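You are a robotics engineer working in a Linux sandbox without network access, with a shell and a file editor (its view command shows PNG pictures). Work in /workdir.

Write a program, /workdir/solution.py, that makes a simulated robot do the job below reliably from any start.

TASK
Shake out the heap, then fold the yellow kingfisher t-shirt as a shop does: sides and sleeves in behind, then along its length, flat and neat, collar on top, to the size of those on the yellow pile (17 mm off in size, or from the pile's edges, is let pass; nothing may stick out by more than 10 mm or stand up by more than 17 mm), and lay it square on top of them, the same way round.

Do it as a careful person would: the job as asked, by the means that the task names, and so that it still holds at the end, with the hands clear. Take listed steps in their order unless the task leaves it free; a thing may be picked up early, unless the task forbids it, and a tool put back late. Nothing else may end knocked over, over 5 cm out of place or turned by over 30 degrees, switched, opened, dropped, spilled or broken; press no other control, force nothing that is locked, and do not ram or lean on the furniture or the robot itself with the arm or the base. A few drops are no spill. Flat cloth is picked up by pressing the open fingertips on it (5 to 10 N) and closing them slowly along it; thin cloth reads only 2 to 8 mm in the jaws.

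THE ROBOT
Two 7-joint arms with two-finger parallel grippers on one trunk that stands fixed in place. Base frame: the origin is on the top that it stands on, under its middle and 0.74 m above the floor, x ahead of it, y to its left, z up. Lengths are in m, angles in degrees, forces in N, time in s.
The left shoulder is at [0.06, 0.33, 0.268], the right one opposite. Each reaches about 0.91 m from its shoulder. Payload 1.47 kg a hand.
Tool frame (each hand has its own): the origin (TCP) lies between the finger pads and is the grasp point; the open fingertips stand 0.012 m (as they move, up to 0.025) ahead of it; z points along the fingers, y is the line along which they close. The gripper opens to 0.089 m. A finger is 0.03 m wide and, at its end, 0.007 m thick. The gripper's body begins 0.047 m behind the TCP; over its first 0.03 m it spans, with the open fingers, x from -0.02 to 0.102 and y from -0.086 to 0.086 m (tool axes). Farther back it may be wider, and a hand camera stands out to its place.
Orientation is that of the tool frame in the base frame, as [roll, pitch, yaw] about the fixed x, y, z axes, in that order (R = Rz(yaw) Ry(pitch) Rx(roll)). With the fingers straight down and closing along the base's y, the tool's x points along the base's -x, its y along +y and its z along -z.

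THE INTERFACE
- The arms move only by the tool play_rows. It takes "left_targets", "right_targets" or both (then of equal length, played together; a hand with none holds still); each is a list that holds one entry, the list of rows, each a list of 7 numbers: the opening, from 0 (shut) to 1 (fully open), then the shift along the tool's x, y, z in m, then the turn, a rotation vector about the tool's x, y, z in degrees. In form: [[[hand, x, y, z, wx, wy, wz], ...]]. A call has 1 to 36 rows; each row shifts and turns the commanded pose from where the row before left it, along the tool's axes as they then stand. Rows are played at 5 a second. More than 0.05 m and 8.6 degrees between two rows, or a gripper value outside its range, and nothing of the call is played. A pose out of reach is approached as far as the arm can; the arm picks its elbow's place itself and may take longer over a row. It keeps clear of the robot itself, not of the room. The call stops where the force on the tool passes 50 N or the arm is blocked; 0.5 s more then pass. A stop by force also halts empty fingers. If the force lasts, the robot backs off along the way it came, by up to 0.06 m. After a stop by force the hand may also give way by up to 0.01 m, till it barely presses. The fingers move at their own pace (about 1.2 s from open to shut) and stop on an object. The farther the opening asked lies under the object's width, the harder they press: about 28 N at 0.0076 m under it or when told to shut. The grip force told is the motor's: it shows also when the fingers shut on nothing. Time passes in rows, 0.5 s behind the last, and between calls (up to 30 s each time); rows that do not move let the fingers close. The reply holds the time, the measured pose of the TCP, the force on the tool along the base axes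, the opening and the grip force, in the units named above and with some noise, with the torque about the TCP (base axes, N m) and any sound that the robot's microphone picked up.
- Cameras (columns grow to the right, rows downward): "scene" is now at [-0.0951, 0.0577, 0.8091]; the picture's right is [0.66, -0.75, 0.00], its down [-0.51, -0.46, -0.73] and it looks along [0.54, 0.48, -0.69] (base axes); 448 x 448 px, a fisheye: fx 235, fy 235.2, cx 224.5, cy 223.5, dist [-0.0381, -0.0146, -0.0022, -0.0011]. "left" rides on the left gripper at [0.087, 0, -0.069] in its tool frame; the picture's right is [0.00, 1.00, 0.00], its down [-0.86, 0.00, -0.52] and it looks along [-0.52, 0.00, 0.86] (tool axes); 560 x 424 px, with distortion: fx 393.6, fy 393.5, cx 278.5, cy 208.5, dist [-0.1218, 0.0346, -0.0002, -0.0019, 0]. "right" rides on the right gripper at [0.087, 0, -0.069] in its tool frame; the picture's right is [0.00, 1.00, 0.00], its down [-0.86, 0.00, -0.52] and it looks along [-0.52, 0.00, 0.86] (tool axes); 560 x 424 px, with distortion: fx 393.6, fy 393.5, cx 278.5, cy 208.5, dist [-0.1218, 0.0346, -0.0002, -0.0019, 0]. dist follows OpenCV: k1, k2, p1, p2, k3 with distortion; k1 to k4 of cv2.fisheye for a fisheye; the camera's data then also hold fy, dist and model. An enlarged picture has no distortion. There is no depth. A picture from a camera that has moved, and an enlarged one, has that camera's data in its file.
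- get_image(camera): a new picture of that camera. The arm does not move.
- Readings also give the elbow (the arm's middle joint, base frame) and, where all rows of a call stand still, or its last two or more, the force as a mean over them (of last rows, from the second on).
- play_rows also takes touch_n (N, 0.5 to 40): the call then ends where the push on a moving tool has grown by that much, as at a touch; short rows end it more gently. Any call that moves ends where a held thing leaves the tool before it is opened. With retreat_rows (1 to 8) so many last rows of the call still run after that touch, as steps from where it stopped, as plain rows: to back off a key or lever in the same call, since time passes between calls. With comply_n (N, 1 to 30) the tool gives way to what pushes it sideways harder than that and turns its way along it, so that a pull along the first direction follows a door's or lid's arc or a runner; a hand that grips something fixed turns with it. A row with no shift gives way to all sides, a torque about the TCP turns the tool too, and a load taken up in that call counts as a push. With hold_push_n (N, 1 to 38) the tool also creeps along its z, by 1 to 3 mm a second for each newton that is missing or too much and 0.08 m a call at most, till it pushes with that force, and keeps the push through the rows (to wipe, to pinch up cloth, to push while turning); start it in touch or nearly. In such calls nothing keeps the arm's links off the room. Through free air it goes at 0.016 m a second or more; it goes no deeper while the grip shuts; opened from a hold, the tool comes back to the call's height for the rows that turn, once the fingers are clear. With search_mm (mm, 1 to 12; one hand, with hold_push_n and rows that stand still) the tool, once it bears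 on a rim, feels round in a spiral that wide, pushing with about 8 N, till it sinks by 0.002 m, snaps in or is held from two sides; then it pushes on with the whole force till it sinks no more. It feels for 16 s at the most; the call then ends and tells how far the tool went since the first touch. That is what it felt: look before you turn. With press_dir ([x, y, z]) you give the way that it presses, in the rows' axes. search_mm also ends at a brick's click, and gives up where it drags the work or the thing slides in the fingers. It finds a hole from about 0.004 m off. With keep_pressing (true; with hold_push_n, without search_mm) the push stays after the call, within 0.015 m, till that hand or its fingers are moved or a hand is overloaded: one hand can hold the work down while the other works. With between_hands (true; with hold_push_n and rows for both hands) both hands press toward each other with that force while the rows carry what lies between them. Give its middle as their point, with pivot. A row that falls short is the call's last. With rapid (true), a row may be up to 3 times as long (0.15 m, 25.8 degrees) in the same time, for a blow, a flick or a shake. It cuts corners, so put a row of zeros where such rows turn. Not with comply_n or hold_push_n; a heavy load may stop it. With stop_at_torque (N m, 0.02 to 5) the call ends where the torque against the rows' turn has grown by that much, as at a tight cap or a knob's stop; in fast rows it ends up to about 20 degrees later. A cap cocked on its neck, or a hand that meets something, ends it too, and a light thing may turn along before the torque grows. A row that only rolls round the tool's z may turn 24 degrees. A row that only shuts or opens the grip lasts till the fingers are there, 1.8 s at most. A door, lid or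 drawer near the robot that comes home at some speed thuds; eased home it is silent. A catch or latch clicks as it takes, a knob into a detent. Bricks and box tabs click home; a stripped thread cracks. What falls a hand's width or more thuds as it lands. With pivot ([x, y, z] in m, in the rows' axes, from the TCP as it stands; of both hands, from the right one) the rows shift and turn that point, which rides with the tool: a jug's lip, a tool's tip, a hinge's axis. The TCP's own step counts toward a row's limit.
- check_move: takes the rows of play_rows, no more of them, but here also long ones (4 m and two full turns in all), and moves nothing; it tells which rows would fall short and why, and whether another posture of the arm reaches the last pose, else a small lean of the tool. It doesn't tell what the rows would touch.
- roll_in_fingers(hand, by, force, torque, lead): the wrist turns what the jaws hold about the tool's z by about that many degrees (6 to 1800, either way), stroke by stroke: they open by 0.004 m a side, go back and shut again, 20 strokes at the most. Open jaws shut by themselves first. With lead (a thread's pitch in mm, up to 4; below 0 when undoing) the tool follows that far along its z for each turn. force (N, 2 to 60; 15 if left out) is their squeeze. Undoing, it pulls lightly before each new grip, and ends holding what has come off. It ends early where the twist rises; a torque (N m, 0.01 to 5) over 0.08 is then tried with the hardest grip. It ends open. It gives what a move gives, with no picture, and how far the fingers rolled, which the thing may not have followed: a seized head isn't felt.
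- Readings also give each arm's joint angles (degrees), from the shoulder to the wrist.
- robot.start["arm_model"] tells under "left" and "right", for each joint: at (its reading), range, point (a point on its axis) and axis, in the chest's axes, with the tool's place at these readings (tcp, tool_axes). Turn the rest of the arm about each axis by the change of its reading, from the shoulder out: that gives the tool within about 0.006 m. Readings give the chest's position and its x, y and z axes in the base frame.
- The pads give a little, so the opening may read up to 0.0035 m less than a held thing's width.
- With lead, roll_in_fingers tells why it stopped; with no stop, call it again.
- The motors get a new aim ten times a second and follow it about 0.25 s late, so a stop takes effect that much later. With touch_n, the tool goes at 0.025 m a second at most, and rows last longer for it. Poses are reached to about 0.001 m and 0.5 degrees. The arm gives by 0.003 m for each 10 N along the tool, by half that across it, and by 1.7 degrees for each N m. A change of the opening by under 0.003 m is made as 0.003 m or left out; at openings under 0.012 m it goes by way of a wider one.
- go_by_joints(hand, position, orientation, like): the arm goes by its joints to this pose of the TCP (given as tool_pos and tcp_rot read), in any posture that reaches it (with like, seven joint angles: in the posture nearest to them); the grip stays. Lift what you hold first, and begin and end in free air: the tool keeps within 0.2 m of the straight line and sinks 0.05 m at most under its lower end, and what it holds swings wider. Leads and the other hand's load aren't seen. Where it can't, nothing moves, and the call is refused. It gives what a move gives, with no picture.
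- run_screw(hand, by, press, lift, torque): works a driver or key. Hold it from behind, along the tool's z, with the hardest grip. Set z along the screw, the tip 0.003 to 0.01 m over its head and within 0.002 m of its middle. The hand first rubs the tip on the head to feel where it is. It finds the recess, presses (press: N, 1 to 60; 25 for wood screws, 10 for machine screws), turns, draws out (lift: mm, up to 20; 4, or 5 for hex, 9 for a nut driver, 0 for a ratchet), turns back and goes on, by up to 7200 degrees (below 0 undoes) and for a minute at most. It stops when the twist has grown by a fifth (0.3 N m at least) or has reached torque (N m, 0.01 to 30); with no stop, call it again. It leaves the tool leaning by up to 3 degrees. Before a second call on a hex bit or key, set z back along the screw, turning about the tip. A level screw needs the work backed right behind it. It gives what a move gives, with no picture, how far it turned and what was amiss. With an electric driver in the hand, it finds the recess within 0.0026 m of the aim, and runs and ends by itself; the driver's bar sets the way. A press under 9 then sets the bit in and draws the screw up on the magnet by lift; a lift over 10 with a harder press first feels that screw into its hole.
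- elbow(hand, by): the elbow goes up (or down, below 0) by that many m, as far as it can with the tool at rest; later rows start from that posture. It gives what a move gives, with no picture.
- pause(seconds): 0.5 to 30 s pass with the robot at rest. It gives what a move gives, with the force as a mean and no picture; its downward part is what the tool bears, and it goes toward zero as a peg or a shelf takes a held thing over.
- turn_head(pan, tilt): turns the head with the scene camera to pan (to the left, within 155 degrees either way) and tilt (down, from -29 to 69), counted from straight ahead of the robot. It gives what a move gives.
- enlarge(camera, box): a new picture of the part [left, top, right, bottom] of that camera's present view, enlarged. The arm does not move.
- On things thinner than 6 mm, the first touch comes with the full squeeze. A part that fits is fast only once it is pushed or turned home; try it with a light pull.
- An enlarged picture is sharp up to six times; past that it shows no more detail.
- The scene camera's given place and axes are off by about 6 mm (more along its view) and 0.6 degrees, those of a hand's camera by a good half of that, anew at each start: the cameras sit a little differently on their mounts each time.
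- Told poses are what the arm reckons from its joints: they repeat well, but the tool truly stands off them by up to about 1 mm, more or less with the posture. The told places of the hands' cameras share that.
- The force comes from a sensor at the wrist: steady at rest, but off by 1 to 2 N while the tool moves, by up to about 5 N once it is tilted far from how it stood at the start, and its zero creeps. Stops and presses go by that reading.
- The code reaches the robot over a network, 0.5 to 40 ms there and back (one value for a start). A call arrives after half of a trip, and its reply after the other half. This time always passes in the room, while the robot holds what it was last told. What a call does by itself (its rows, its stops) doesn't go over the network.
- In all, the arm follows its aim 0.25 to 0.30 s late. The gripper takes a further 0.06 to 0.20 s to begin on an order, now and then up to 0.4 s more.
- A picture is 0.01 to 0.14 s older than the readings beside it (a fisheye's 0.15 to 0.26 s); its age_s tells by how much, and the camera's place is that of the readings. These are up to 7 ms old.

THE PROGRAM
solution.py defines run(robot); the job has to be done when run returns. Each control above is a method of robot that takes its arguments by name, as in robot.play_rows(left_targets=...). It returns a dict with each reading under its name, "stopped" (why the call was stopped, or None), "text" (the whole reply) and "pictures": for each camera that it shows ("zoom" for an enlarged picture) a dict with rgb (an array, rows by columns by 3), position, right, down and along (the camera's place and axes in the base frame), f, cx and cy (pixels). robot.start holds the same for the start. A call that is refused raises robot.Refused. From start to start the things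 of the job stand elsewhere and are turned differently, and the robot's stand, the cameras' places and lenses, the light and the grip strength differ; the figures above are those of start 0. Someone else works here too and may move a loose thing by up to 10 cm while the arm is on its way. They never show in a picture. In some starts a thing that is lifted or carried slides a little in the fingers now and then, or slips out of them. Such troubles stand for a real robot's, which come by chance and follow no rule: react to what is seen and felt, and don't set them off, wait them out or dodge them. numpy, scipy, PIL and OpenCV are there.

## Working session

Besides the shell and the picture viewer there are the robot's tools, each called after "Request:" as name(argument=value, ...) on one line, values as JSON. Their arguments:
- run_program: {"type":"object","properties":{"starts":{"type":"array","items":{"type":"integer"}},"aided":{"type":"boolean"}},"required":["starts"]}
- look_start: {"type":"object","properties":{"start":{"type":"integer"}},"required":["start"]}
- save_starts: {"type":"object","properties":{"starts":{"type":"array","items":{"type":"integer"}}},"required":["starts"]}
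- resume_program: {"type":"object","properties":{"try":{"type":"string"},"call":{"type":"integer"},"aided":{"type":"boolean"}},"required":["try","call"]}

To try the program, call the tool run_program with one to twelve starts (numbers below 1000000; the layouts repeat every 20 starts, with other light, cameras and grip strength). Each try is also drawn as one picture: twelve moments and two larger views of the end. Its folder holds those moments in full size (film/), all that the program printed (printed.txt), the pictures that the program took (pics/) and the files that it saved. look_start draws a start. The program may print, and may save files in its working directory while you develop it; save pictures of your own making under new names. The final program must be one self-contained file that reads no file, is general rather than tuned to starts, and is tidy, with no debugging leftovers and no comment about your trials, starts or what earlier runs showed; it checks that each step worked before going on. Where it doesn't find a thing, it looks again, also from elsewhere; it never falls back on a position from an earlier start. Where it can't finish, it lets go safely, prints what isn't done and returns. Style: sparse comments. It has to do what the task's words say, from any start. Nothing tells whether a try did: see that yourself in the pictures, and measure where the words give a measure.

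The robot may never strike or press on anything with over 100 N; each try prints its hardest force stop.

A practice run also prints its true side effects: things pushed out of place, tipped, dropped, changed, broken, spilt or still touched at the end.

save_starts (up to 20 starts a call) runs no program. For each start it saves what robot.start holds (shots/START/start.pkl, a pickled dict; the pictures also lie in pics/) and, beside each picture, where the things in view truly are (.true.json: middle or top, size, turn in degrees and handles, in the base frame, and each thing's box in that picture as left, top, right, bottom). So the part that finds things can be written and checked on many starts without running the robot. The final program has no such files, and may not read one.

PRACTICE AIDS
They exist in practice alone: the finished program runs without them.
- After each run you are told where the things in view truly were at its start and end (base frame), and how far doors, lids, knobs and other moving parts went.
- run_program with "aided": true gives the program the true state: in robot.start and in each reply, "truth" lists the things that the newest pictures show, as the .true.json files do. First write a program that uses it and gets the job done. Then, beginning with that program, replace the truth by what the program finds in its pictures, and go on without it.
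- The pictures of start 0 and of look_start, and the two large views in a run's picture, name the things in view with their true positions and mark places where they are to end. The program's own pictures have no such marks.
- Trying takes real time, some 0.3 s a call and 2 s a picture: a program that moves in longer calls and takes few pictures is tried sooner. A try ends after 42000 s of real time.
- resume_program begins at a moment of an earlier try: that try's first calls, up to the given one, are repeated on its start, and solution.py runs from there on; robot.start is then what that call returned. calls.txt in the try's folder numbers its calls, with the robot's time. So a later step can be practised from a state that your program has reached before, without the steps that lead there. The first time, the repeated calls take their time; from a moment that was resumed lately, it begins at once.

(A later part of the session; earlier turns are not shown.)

```bash
cd /workdir && wc -l dev/*.py && ls runs | tail -20
```

```text
    68 dev/arm.py
   283 dev/base.py
   134 dev/cloth.py
    27 dev/dbg.py
    17 dev/e1.py
    10 dev/e10.py
    15 dev/e11.py
    11 dev/e12.py
    12 dev/e13.py
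     7 dev/e14.py
    37 dev/e15.py
    27 dev/e16.py
    81 dev/e17.py
    90 dev/e18.py
    20 dev/e19.py
    47 dev/e2.py
    23 dev/e3.py
    14 dev/e4.py
    66 dev/e5.py
    38 dev/e6.py
    23 dev/e7.py
    27 dev/e8.py
    20 dev/e9.py
    11 dev/edit.py
    25 dev/fake.py
   423 dev/job.py
    22 dev/kin.py
    45 dev/main.py
    37 dev/mock.py
    15 dev/mont.py
   253 dev/see.py
    24 dev/stage.py
    22 dev/tools.py
  1974 total
023_start14
023_start18
023_start3
023_start5
023_start7
024_start0
024_start1
024_start3
025_start3
026_start3
027_start3
028_start3
029_start3
030_start0
030_start1
030_start5
031_start2
031_start4
031_start6
031_start7
```

```bash
cd /workdir && cat dev/base.py dev/arm.py dev/stage.py
```

```text
import collections
import copy
import itertools
import math
import numpy as np
import cv2
from scipy import ndimage
from scipy.optimize import least_squares
from scipy.spatial.transform import Rotation as Rot

HANDS = ("left", "right")
SIDE = {"left": 1, "right": -1}
SHOULDER = {"left": np.array([0.06, 0.33]), "right": np.array([0.06, -0.33])}
WALL_X = -0.115
TIP = 0.025
FULL = 0.0887
EYE = np.array([0.087, 0, -0.069])
EYE_AXES = np.array([[0, 1, 0], [-0.856, 0, -0.517], [-0.517, 0, 0.856]])
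DOWN = np.diag([-1.0, 1.0, -1.0])
HEM_HALF = 0.158
OTHER = {"left": "right", "right": "left"}
JAW = 0.03
MIDDLE_Y = -0.012
CUFF_SLACK, HEM_SLACK = 0.008, -0.002
SKEW = 18
LOOKOUTS = [(0.35, 0.41), (0.35, 0.65), (0.38, -0.2), (0.36, 0.1)]
OUTWARD = [(0.26, 0.47, -20), (0.25, 0.38, -20), (0.38, 0.26, -10), (0.53, 0.19, 0), (0.49, 0.12, 0), (0.45, 0.04, 0)]
INWARD = [(0.58, 0.42, 10), (0.58, 0.3, 10), (0.4, 0.2, -10), (0.23, 0.2, -28), (0.25, 0.04, -25)]
ASIDE = [(-0.13, 0.46, 40), (-0.12, 0.33, 28), (-0.05, 0.2, 15), (0.05, 0.09, 5), (0.13, 0.042, 0)]
UP, YAW, GRIP = np.eye(7)[[2, 3, 6]]


class Upset(Exception):
    """A step did not go as it should have."""


class Stopped(Upset):
    """A move ended early."""


class Moved(Upset):
    """The shirt no longer lies where it was seen."""


def rz(deg):
    return Rot.from_euler("z", deg, degrees=True).as_matrix()


def about(axis, deg):
    axis = np.asarray(axis, float)
    return Rot.from_rotvec(axis / np.linalg.norm(axis) * math.radians(deg)).as_matrix()


def frame(yaw, lean_x=0.0, lean_y=0.0):
    """Tool axes: fingers down and turned by yaw, then swung toward +x and +y by the leans."""
    return Rot.from_rotvec([lean_y, -lean_x, 0], degrees=True).as_matrix() @ rz(yaw) @ DOWN


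def unit(deg):
    return np.array([math.cos(math.radians(deg)), math.sin(math.radians(deg))])


def heading(v):
    return math.degrees(math.atan2(v[1], v[0]))


def lean_of(r):
    z = r[:, 2]
    return z[:2] / max(np.hypot(z[0], z[1]), 1e-9) * math.degrees(math.acos(np.clip(-z[2], -1, 1)))


def yaw_of(r, lean):
    return heading(-((frame(0, *lean) @ DOWN).T @ r[:, 0]))


def nearest(angle, to, period=360.0):
    return angle + period * round((to - angle) / period)


class Cam:
    def __init__(self, pic, name, opening=0.0):
        self.name = name
        self.rgb = np.asarray(pic["rgb"])
        self.pos = np.array(pic["position"], float)
        u, _, vt = np.linalg.svd(np.array([pic["right"], pic["down"], pic["along"]], float))
        self.R = u @ vt
        self.f = np.array([pic["f"], pic.get("fy", pic["f"])], float)
        self.c = np.array([pic["cx"], pic["cy"]], float)
        self.model = pic.get("model")
        self.dist = np.array(pic.get("dist", [0] * 5), float)
        self.clear = np.ones(self.rgb.shape[:2], np.uint8)
        if name != "scene":
            self.hide_fingers(opening)

    def hide_fingers(self, opening):
        tip = TIP - 0.013 * (opening / FULL) ** 3 + 0.003
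        for s in (1, -1):
            box = [[x, s * (opening / 2 + y), z] for x in (-0.03, 0.017)
                   for y, z in ((-0.003, tip), (0.011, tip), (-0.003, -0.035), (0.035, -0.02), (0.045, -0.035))]
            px = self.project(self.pos + (np.array(box) - EYE) @ EYE_AXES.T @ self.R)
            cv2.fillConvexPoly(self.clear, cv2.convexHull(px.round().astype(np.int32)), 0)

    def corrected(self, fix):
        """fix: shift (m) and turn (rad) of the mount, in camera axes for a hand and base axes for the head."""
        axes = np.eye(3) if self.name == "scene" else self.R.T
        cam = copy.copy(self)
        cam.pos = self.pos + axes @ fix[:3]
        cam.R = self.R @ Rot.from_rotvec(axes @ fix[3:]).as_matrix().T
        return cam

    def project(self, pts):
        q = (np.asarray(pts, float) - self.pos) @ self.R.T
        k = self.dist
        z = np.maximum(q[..., 2], 1e-6)
        x, y = q[..., 0] / z, q[..., 1] / z
        r2 = x * x + y * y
        if self.model == "fisheye":
            r = np.sqrt(r2) + 1e-12
            t = np.arctan(r)
            s = t * (1 + k[0] * t**2 + k[1] * t**4 + k[2] * t**6 + k[3] * t**8) / r
            u, v = x * s, y * s
        else:
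            r2 = np.minimum(r2, 2.0)
            s = 1 + k[0] * r2 + k[1] * r2**2 + k[4] * r2**3
            u = x * s + 2 * k[2] * x * y + k[3] * (r2 + 2 * x * x)
            v = y * s + k[2] * (r2 + 2 * y * y) + 2 * k[3] * x * y
        return np.stack([u, v], -1) * self.f + self.c

    def rays(self, px):
        px = np.asarray(px, float).reshape(-1, 1, 2)
        K = np.array([[self.f[0], 0, self.c[0]], [0, self.f[1], self.c[1]], [0, 0, 1]])
        if self.model == "fisheye":
            n = cv2.fisheye.undistortPoints(px, K, self.dist[:4])
        else:
            n = cv2.undistortPointsIter(px, K, self.dist, None, None, (3, 20, 1e-9))
        d = np.c_[n.reshape(-1, 2), np.ones(len(px))] @ self.R
        return d / np.linalg.norm(d, axis=1, keepdims=True)

    def on_plane(self, px, z=0.0):
        d = self.rays(px)
        return self.pos + d * ((z - self.pos[2]) / d[:, 2])[:, None]


class Bot:
    """A hand's pose is [x, y, z, yaw, lean_x, lean_y, grip]; its yaw runs on without wrapping."""

    def __init__(self, robot):
        self.robot = robot
        self.last = dict(robot.start)
        chest = np.array(self.last["chest position"], float)
        self.arms = {h: Arm(h, self.last.get("arm_model", MODEL)[h], chest) for h in HANDS}
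        self.grip, self.aim, self.head = {}, {}, None
        self.fix = {name: np.zeros(6) for name in ("scene", *HANDS)}
        for h in HANDS:
            g = self.opening(h) / FULL
            self.grip[h] = min(g, 1.0) if g > 0.2 else 0.0

    def pos(self, h):
        return np.array(self.last[h + "_tool_pos"], float)

    def rot(self, h):
        return Rot.from_euler("xyz", self.last[h + "_tcp_rot"], degrees=True).as_matrix()

    def force(self, h):
        return np.array(self.last[h + "_ft_force"], float)

    def opening(self, h):
        return float(self.last[h + "_opening"])

    def pose(self, h):
        """Where the hand is; while it is pushed off its aim, that aim."""
        aim = self.aim.get(h)
        if aim is not None and np.linalg.norm(self.force(h)) > 2 and np.linalg.norm(aim[:3] - self.pos(h)) < 0.01:
            return aim.copy()
        p, r = self.pos(h), self.rot(h)
        lean = lean_of(r)
        mid = heading(p[:2] - SHOULDER[h]) + 180 + SIDE[h] * self.last[h + "_joint angles"][6]
        return np.array([*p, nearest(yaw_of(r, lean), mid), *lean, self.grip[h]])

    def take(self, reply):
        self.last.update(reply)
        return reply

    def play(self, paths, **opts):
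        """paths: hand -> poses, one a row."""
        n = max(map(len, paths.values()))
        paths = {h: [self.pose(h), *p] + [p[-1]] * (n - len(p)) for h, p in paths.items()}
        for h, path in paths.items():
            elbow = self.arms[h].follow(np.array([self.last[h + "_joint angles"]]), path, [0])[1][0, :, 3, 0]
            if elbow.min() < min(WALL_X - 0.01, elbow[0] - 0.003):
                log("ELBOW", h, elbow.round(3))
                raise Upset("the elbow would come too near the wall")
        for i in range(0, n, 36):
            args = {}
            for h, path in paths.items():
                rows = []
                for a, b in zip(path[i:i + 36], path[i + 1:i + 37]):
                    r = frame(*a[3:6])
                    turn = Rot.from_matrix(r.T @ frame(*b[3:6])).as_rotvec(degrees=True)
                    rows.append([float(v) for v in (np.clip(b[6], 0, 1), *r.T @ (b[:3] - a[:3]), *turn)])
                args[h + "_targets"] = [rows]
                self.grip[h], self.aim[h] = rows[-1][0], np.array(b)
            reply = self.take(self.robot.play_rows(**args, **opts))
            if reply["stopped"]:
                self.aim = {}
                log("STOPPED", reply["text"])
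                raise Stopped(f"a move was stopped ({reply['stopped']})")

    def route(self, goals, step=0.048, turn=8.2, start=None):
        """Rows through the goals (hand -> pose or list of poses; nan keeps a value), the hands in step."""
        goals = {h: np.atleast_2d(np.array(g, float)) for h, g in goals.items()}
        now = start or {h: self.pose(h) for h in goals}
        paths = {h: [] for h in goals}
        for k in range(max(map(len, goals.values()))):
            nxt, n = {}, 1
            for h, g in goals.items():
                g = g[min(k, len(g) - 1)]
                nxt[h] = np.where(np.isnan(g), now[h], g)
                d = nxt[h] - now[h]
                swing = math.hypot(abs(d[3]) + 0.3 * np.hypot(d[4], d[5]) * (abs(d[3]) > 5), np.hypot(d[4], d[5]))
                n = max(n, math.ceil(np.linalg.norm(d[:3]) / step), math.ceil(swing / turn))
            for h in goals:
                paths[h] += [now[h] + (nxt[h] - now[h]) * t / n for t in range(1, n + 1)]
            now = nxt
        return paths

    def go(self, goals, step=0.048, turn=8.2, wait=0, **opts):
        paths = self.route(goals, step, turn)
        self.play({h: p + [p[-1]] * wait for h, p in paths.items()}, **opts)

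    def jump(self, h, pose, q):
        angles = Rot.from_matrix(frame(*pose[3:6])).as_euler("xyz", degrees=True)
        return self.take(self.robot.go_by_joints(hand=h, position=pose[:3].tolist(), orientation=angles.tolist(),
                                                 like=np.asarray(q, float).tolist()))

    def plan(self, goals, flips=(0, 180)):
        goals = {h: np.array(g, float) for h, g in goals.items()}
        rows = self.route(goals, 0.04, 10, start={h: g[0] for h, g in goals.items()})
        rows = {h: [goals[h][0]] + r for h, r in rows.items()}
        return choose_postures(self.arms, rows, flips)

    def jumps(self, places):
        """places: hand -> pose and posture. Each arm goes by its joints as soon as the other is out of its way."""
        todo = list(places) * 2
        while todo:
            h = todo.pop(0)
            try:
                self.jump(h, *places[h])
                todo = [k for k in todo if k != h]
            except self.robot.Refused as why:
                log("REFUSED", h, why)
                if h not in todo:
                    self.go({h: places[h][0]})

    def stage(self, goals, flips=(0, 180)):
        """Goes to the first of the goals in postures that suit them all; gives the turn to add to their yaws."""
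        choice, room = self.plan(goals, flips)
        log("stage room %.3f" % room, {h: (q.round().tolist(), t) for h, (q, t) in choice.items()})
        self.jumps({h: (goals[h][0] + YAW * turn, q) for h, (q, turn) in choice.items()})
        return {h: 180 * round((self.pose(h)[3] - goals[h][0][3]) / 180) for h in goals}

    def park(self, hands=HANDS):
        rest = {h: P([0.40, 0.47 * SIDE[h]], 0.3, 180, (0, 0)) for h in hands}
        away = [h for h in hands if np.linalg.norm(self.pos(h) - rest[h][:3]) > 0.02]
        away.sort(key=lambda h: -SIDE[h] * self.pos(h)[1])
        self.jumps({h: (rest[h], [-22, -20, 0, 125, 0, 75, -22]) for h in away})

    def look(self, name):
        pic = self.robot.get_image(camera=name)["pictures"][name]
        return Cam(pic, name, self.opening(name) if name in HANDS else 0).corrected(self.fix[name])

    def zoom(self, points):
        """The head camera's enlarged picture of these places."""
        px = self.head.corrected(self.fix["scene"]).project(points)
        full = min(self.head.rgb.shape[:2])
        size = np.clip(np.ptp(px, axis=0).max() + 16, full / 5, full)
        corner = np.clip((px.min(0) + px.max(0) - size) / 2, 0, full - size)
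        box = [int(c) for c in (*corner, *corner + size)]
        return Cam(self.robot.enlarge(camera="scene", box=box)["pictures"]["zoom"], "scene").corrected(self.fix["scene"])


def P(xy=(np.nan, np.nan), z=np.nan, yaw=np.nan, lean=(np.nan, np.nan), grip=np.nan):
    return np.array([xy[0], xy[1], z, yaw, lean[0], lean[1], grip], float)


class Arm:
    """Kinematics of one arm, for many postures at once."""

    RADII = np.array([.07, .07, .06, .06, .06, .055, .05, .05, .05, .05, .05, .05, .05, .045, .03, .025])

    def __init__(self, hand, model, chest):
        self.hand = hand
        self.at = np.array(model["at"], float)
        self.range = np.array(model["range"], float)
        self.point = np.array(model["point"], float) + chest
        self.axis = np.array(model["axis"], float)
        self.axis /= np.linalg.norm(self.axis, axis=1, keepdims=True)
        self.tcp = np.array(model["tcp"], float) + chest
        self.tool = np.array(model["tool_axes"], float).T

    def forward(self, q):
        n = len(q)
        turns = Rot.from_rotvec((np.radians(q - self.at)[..., None] * self.axis).reshape(-1, 3))
        turns = turns.as_matrix().reshape(n, 7, 3, 3)
        r, t = np.tile(np.eye(3), (n, 1, 1)), np.zeros((n, 3))
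        points, axes = [], []
        for i in range(7):
            points.append(r @ self.point[i] + t)
            axes.append(r @ self.axis[i])
            r = r @ turns[:, i]
            t = points[-1] - r @ self.point[i]
        return r @ self.tcp + t, r @ self.tool, np.stack(points, 1), np.stack(axes, 1)

    def toward(self, q, pos, rot, steps, free=1.0):
        for _ in range(steps):
            p, r, points, axes = self.forward(q)
            err = np.c_[pos - p, Rot.from_matrix(rot @ r.transpose(0, 2, 1)).as_rotvec()]
            jt = np.concatenate([np.cross(axes, p[:, None] - points), axes], 2) * np.reshape(free, (-1, 1))
            dq = (jt @ np.linalg.solve(jt.transpose(0, 2, 1) @ jt + 1e-5 * np.eye(6), err[..., None]))[..., 0]
            q = q + np.degrees(dq / np.maximum(1, np.abs(dq).max(1, keepdims=True) / 0.3))
        return q, np.linalg.norm(err[:, :3], axis=1) + 0.2 * np.linalg.norm(err[:, 3:], axis=1)

    def postures(self, pose, yaws, twists):
        s, az = SIDE[self.hand], heading(pose[:2] - SHOULDER[self.hand])
        q = np.array([[-s * az - t, -10, t, 125, 0, 60, s * (y - az - 180)] for y, t in zip(yaws, twists)])
        rot = np.array([frame(y, *pose[4:6]) for y in yaws])
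        return self.toward(q, pose[:3], rot, 25, [1, 1, 0, 1, 1, 1, 1])[0]

    def balls(self, q):
        p, r, j, _ = self.forward(q)
        z = r[:, :, 2]
        upper = [j[:, 1] + t * (j[:, 3] - j[:, 1]) for t in (0, .33, .66, 1)]
        fore = [j[:, 3] + t * (j[:, 5] - j[:, 3]) for t in (.25, .5, .75, 1)]
        hand = [p - d * z for d in (.27, .23, .19, .15, .11, .07, .02)]
        return np.stack(upper + fore + hand + [p + r @ [.087, 0, -.069]], 1)

    def follow(self, q, rows, flips):
        """Least room (m) that each posture has left along the rows, and where its links pass."""
        room, track = np.full(len(q), 1.0), []
        spin = np.array([rz(-f) for f in flips])
        for row in rows:
            q, miss = self.toward(q, row[:3], frame(*row[3:6]) @ spin, 3)
            c = self.balls(q)
            joints = np.minimum(q - self.range[:, 0], self.range[:, 1] - q).min(1)
            base = np.linalg.norm(c[:, 8:, :2] - SHOULDER[self.hand], axis=2) - self.RADII[8:] - 0.07
            room = np.min([
                room, 0.1 - 10 * miss, 0.002 * (joints - 4), 0.003 * (q[:, 3] - 22), 0.003 * (np.abs(q[:, 5]) - 6),
                c[:, 3, 0] - WALL_X, c[:, 3, 2] - 0.3, c[:, -1, 2] - 0.02, base.min(1),
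                (np.linalg.norm(c[:, 2:, :2], axis=2) - self.RADII[2:]).min(1) - 0.04], 0)
            track.append(c)
        return room, np.stack(track, 1)


def choose_postures(arms, rows, flips):
    """Start posture and half turn of the wrist for each hand that leave most room along the rows."""
    options = {}
    for h, path in rows.items():
        mid = heading(path[0][:2] - SHOULDER[h]) + 180
        turns = sorted({nearest(path[0][3] + f, mid) - path[0][3] for f in flips})
        turn, twist = np.array([(f, t) for f in turns for t in (-50, -25, 0, 25, 50, 75)], float).T
        q = arms[h].postures(path[0], path[0][3] + turn, twist)
        room, track = arms[h].follow(q, path, turn)
        options[h] = (q, turn, room, track, 1e-4 * np.abs(twist - 10) + 3e-5 * np.abs(q[:, 6]))
    if len(rows) == 1:
        (h, (q, turn, room, _, cost)), = options.items()
        i = int(np.argmax(np.minimum(room, 0.04) - cost))
        return {h: (q[i], turn[i])}, room[i]
    a, b = options["left"], options["right"]
    gap = np.array([(np.linalg.norm(track[None, :, :, None] - b[3][:, :, None], axis=-1)
                     - Arm.RADII[:, None] - Arm.RADII).min((1, 2, 3)) for track in a[3]])
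    rooms = np.array(np.broadcast_arrays(a[2][:, None], b[2][None], gap))
    score = np.minimum(rooms.min(0), 0.03) + 0.5 * np.minimum(rooms, 0.04).sum(0) - a[4][:, None] - b[4][None]
    i, j = np.unravel_index(np.argmax(score), score.shape)
    log("   rooms", rooms[:, i, j].round(3))
    return {"left": (a[0][i], a[1][i]), "right": (b[0][j], b[1][j])}, rooms[:, i, j].min()
```

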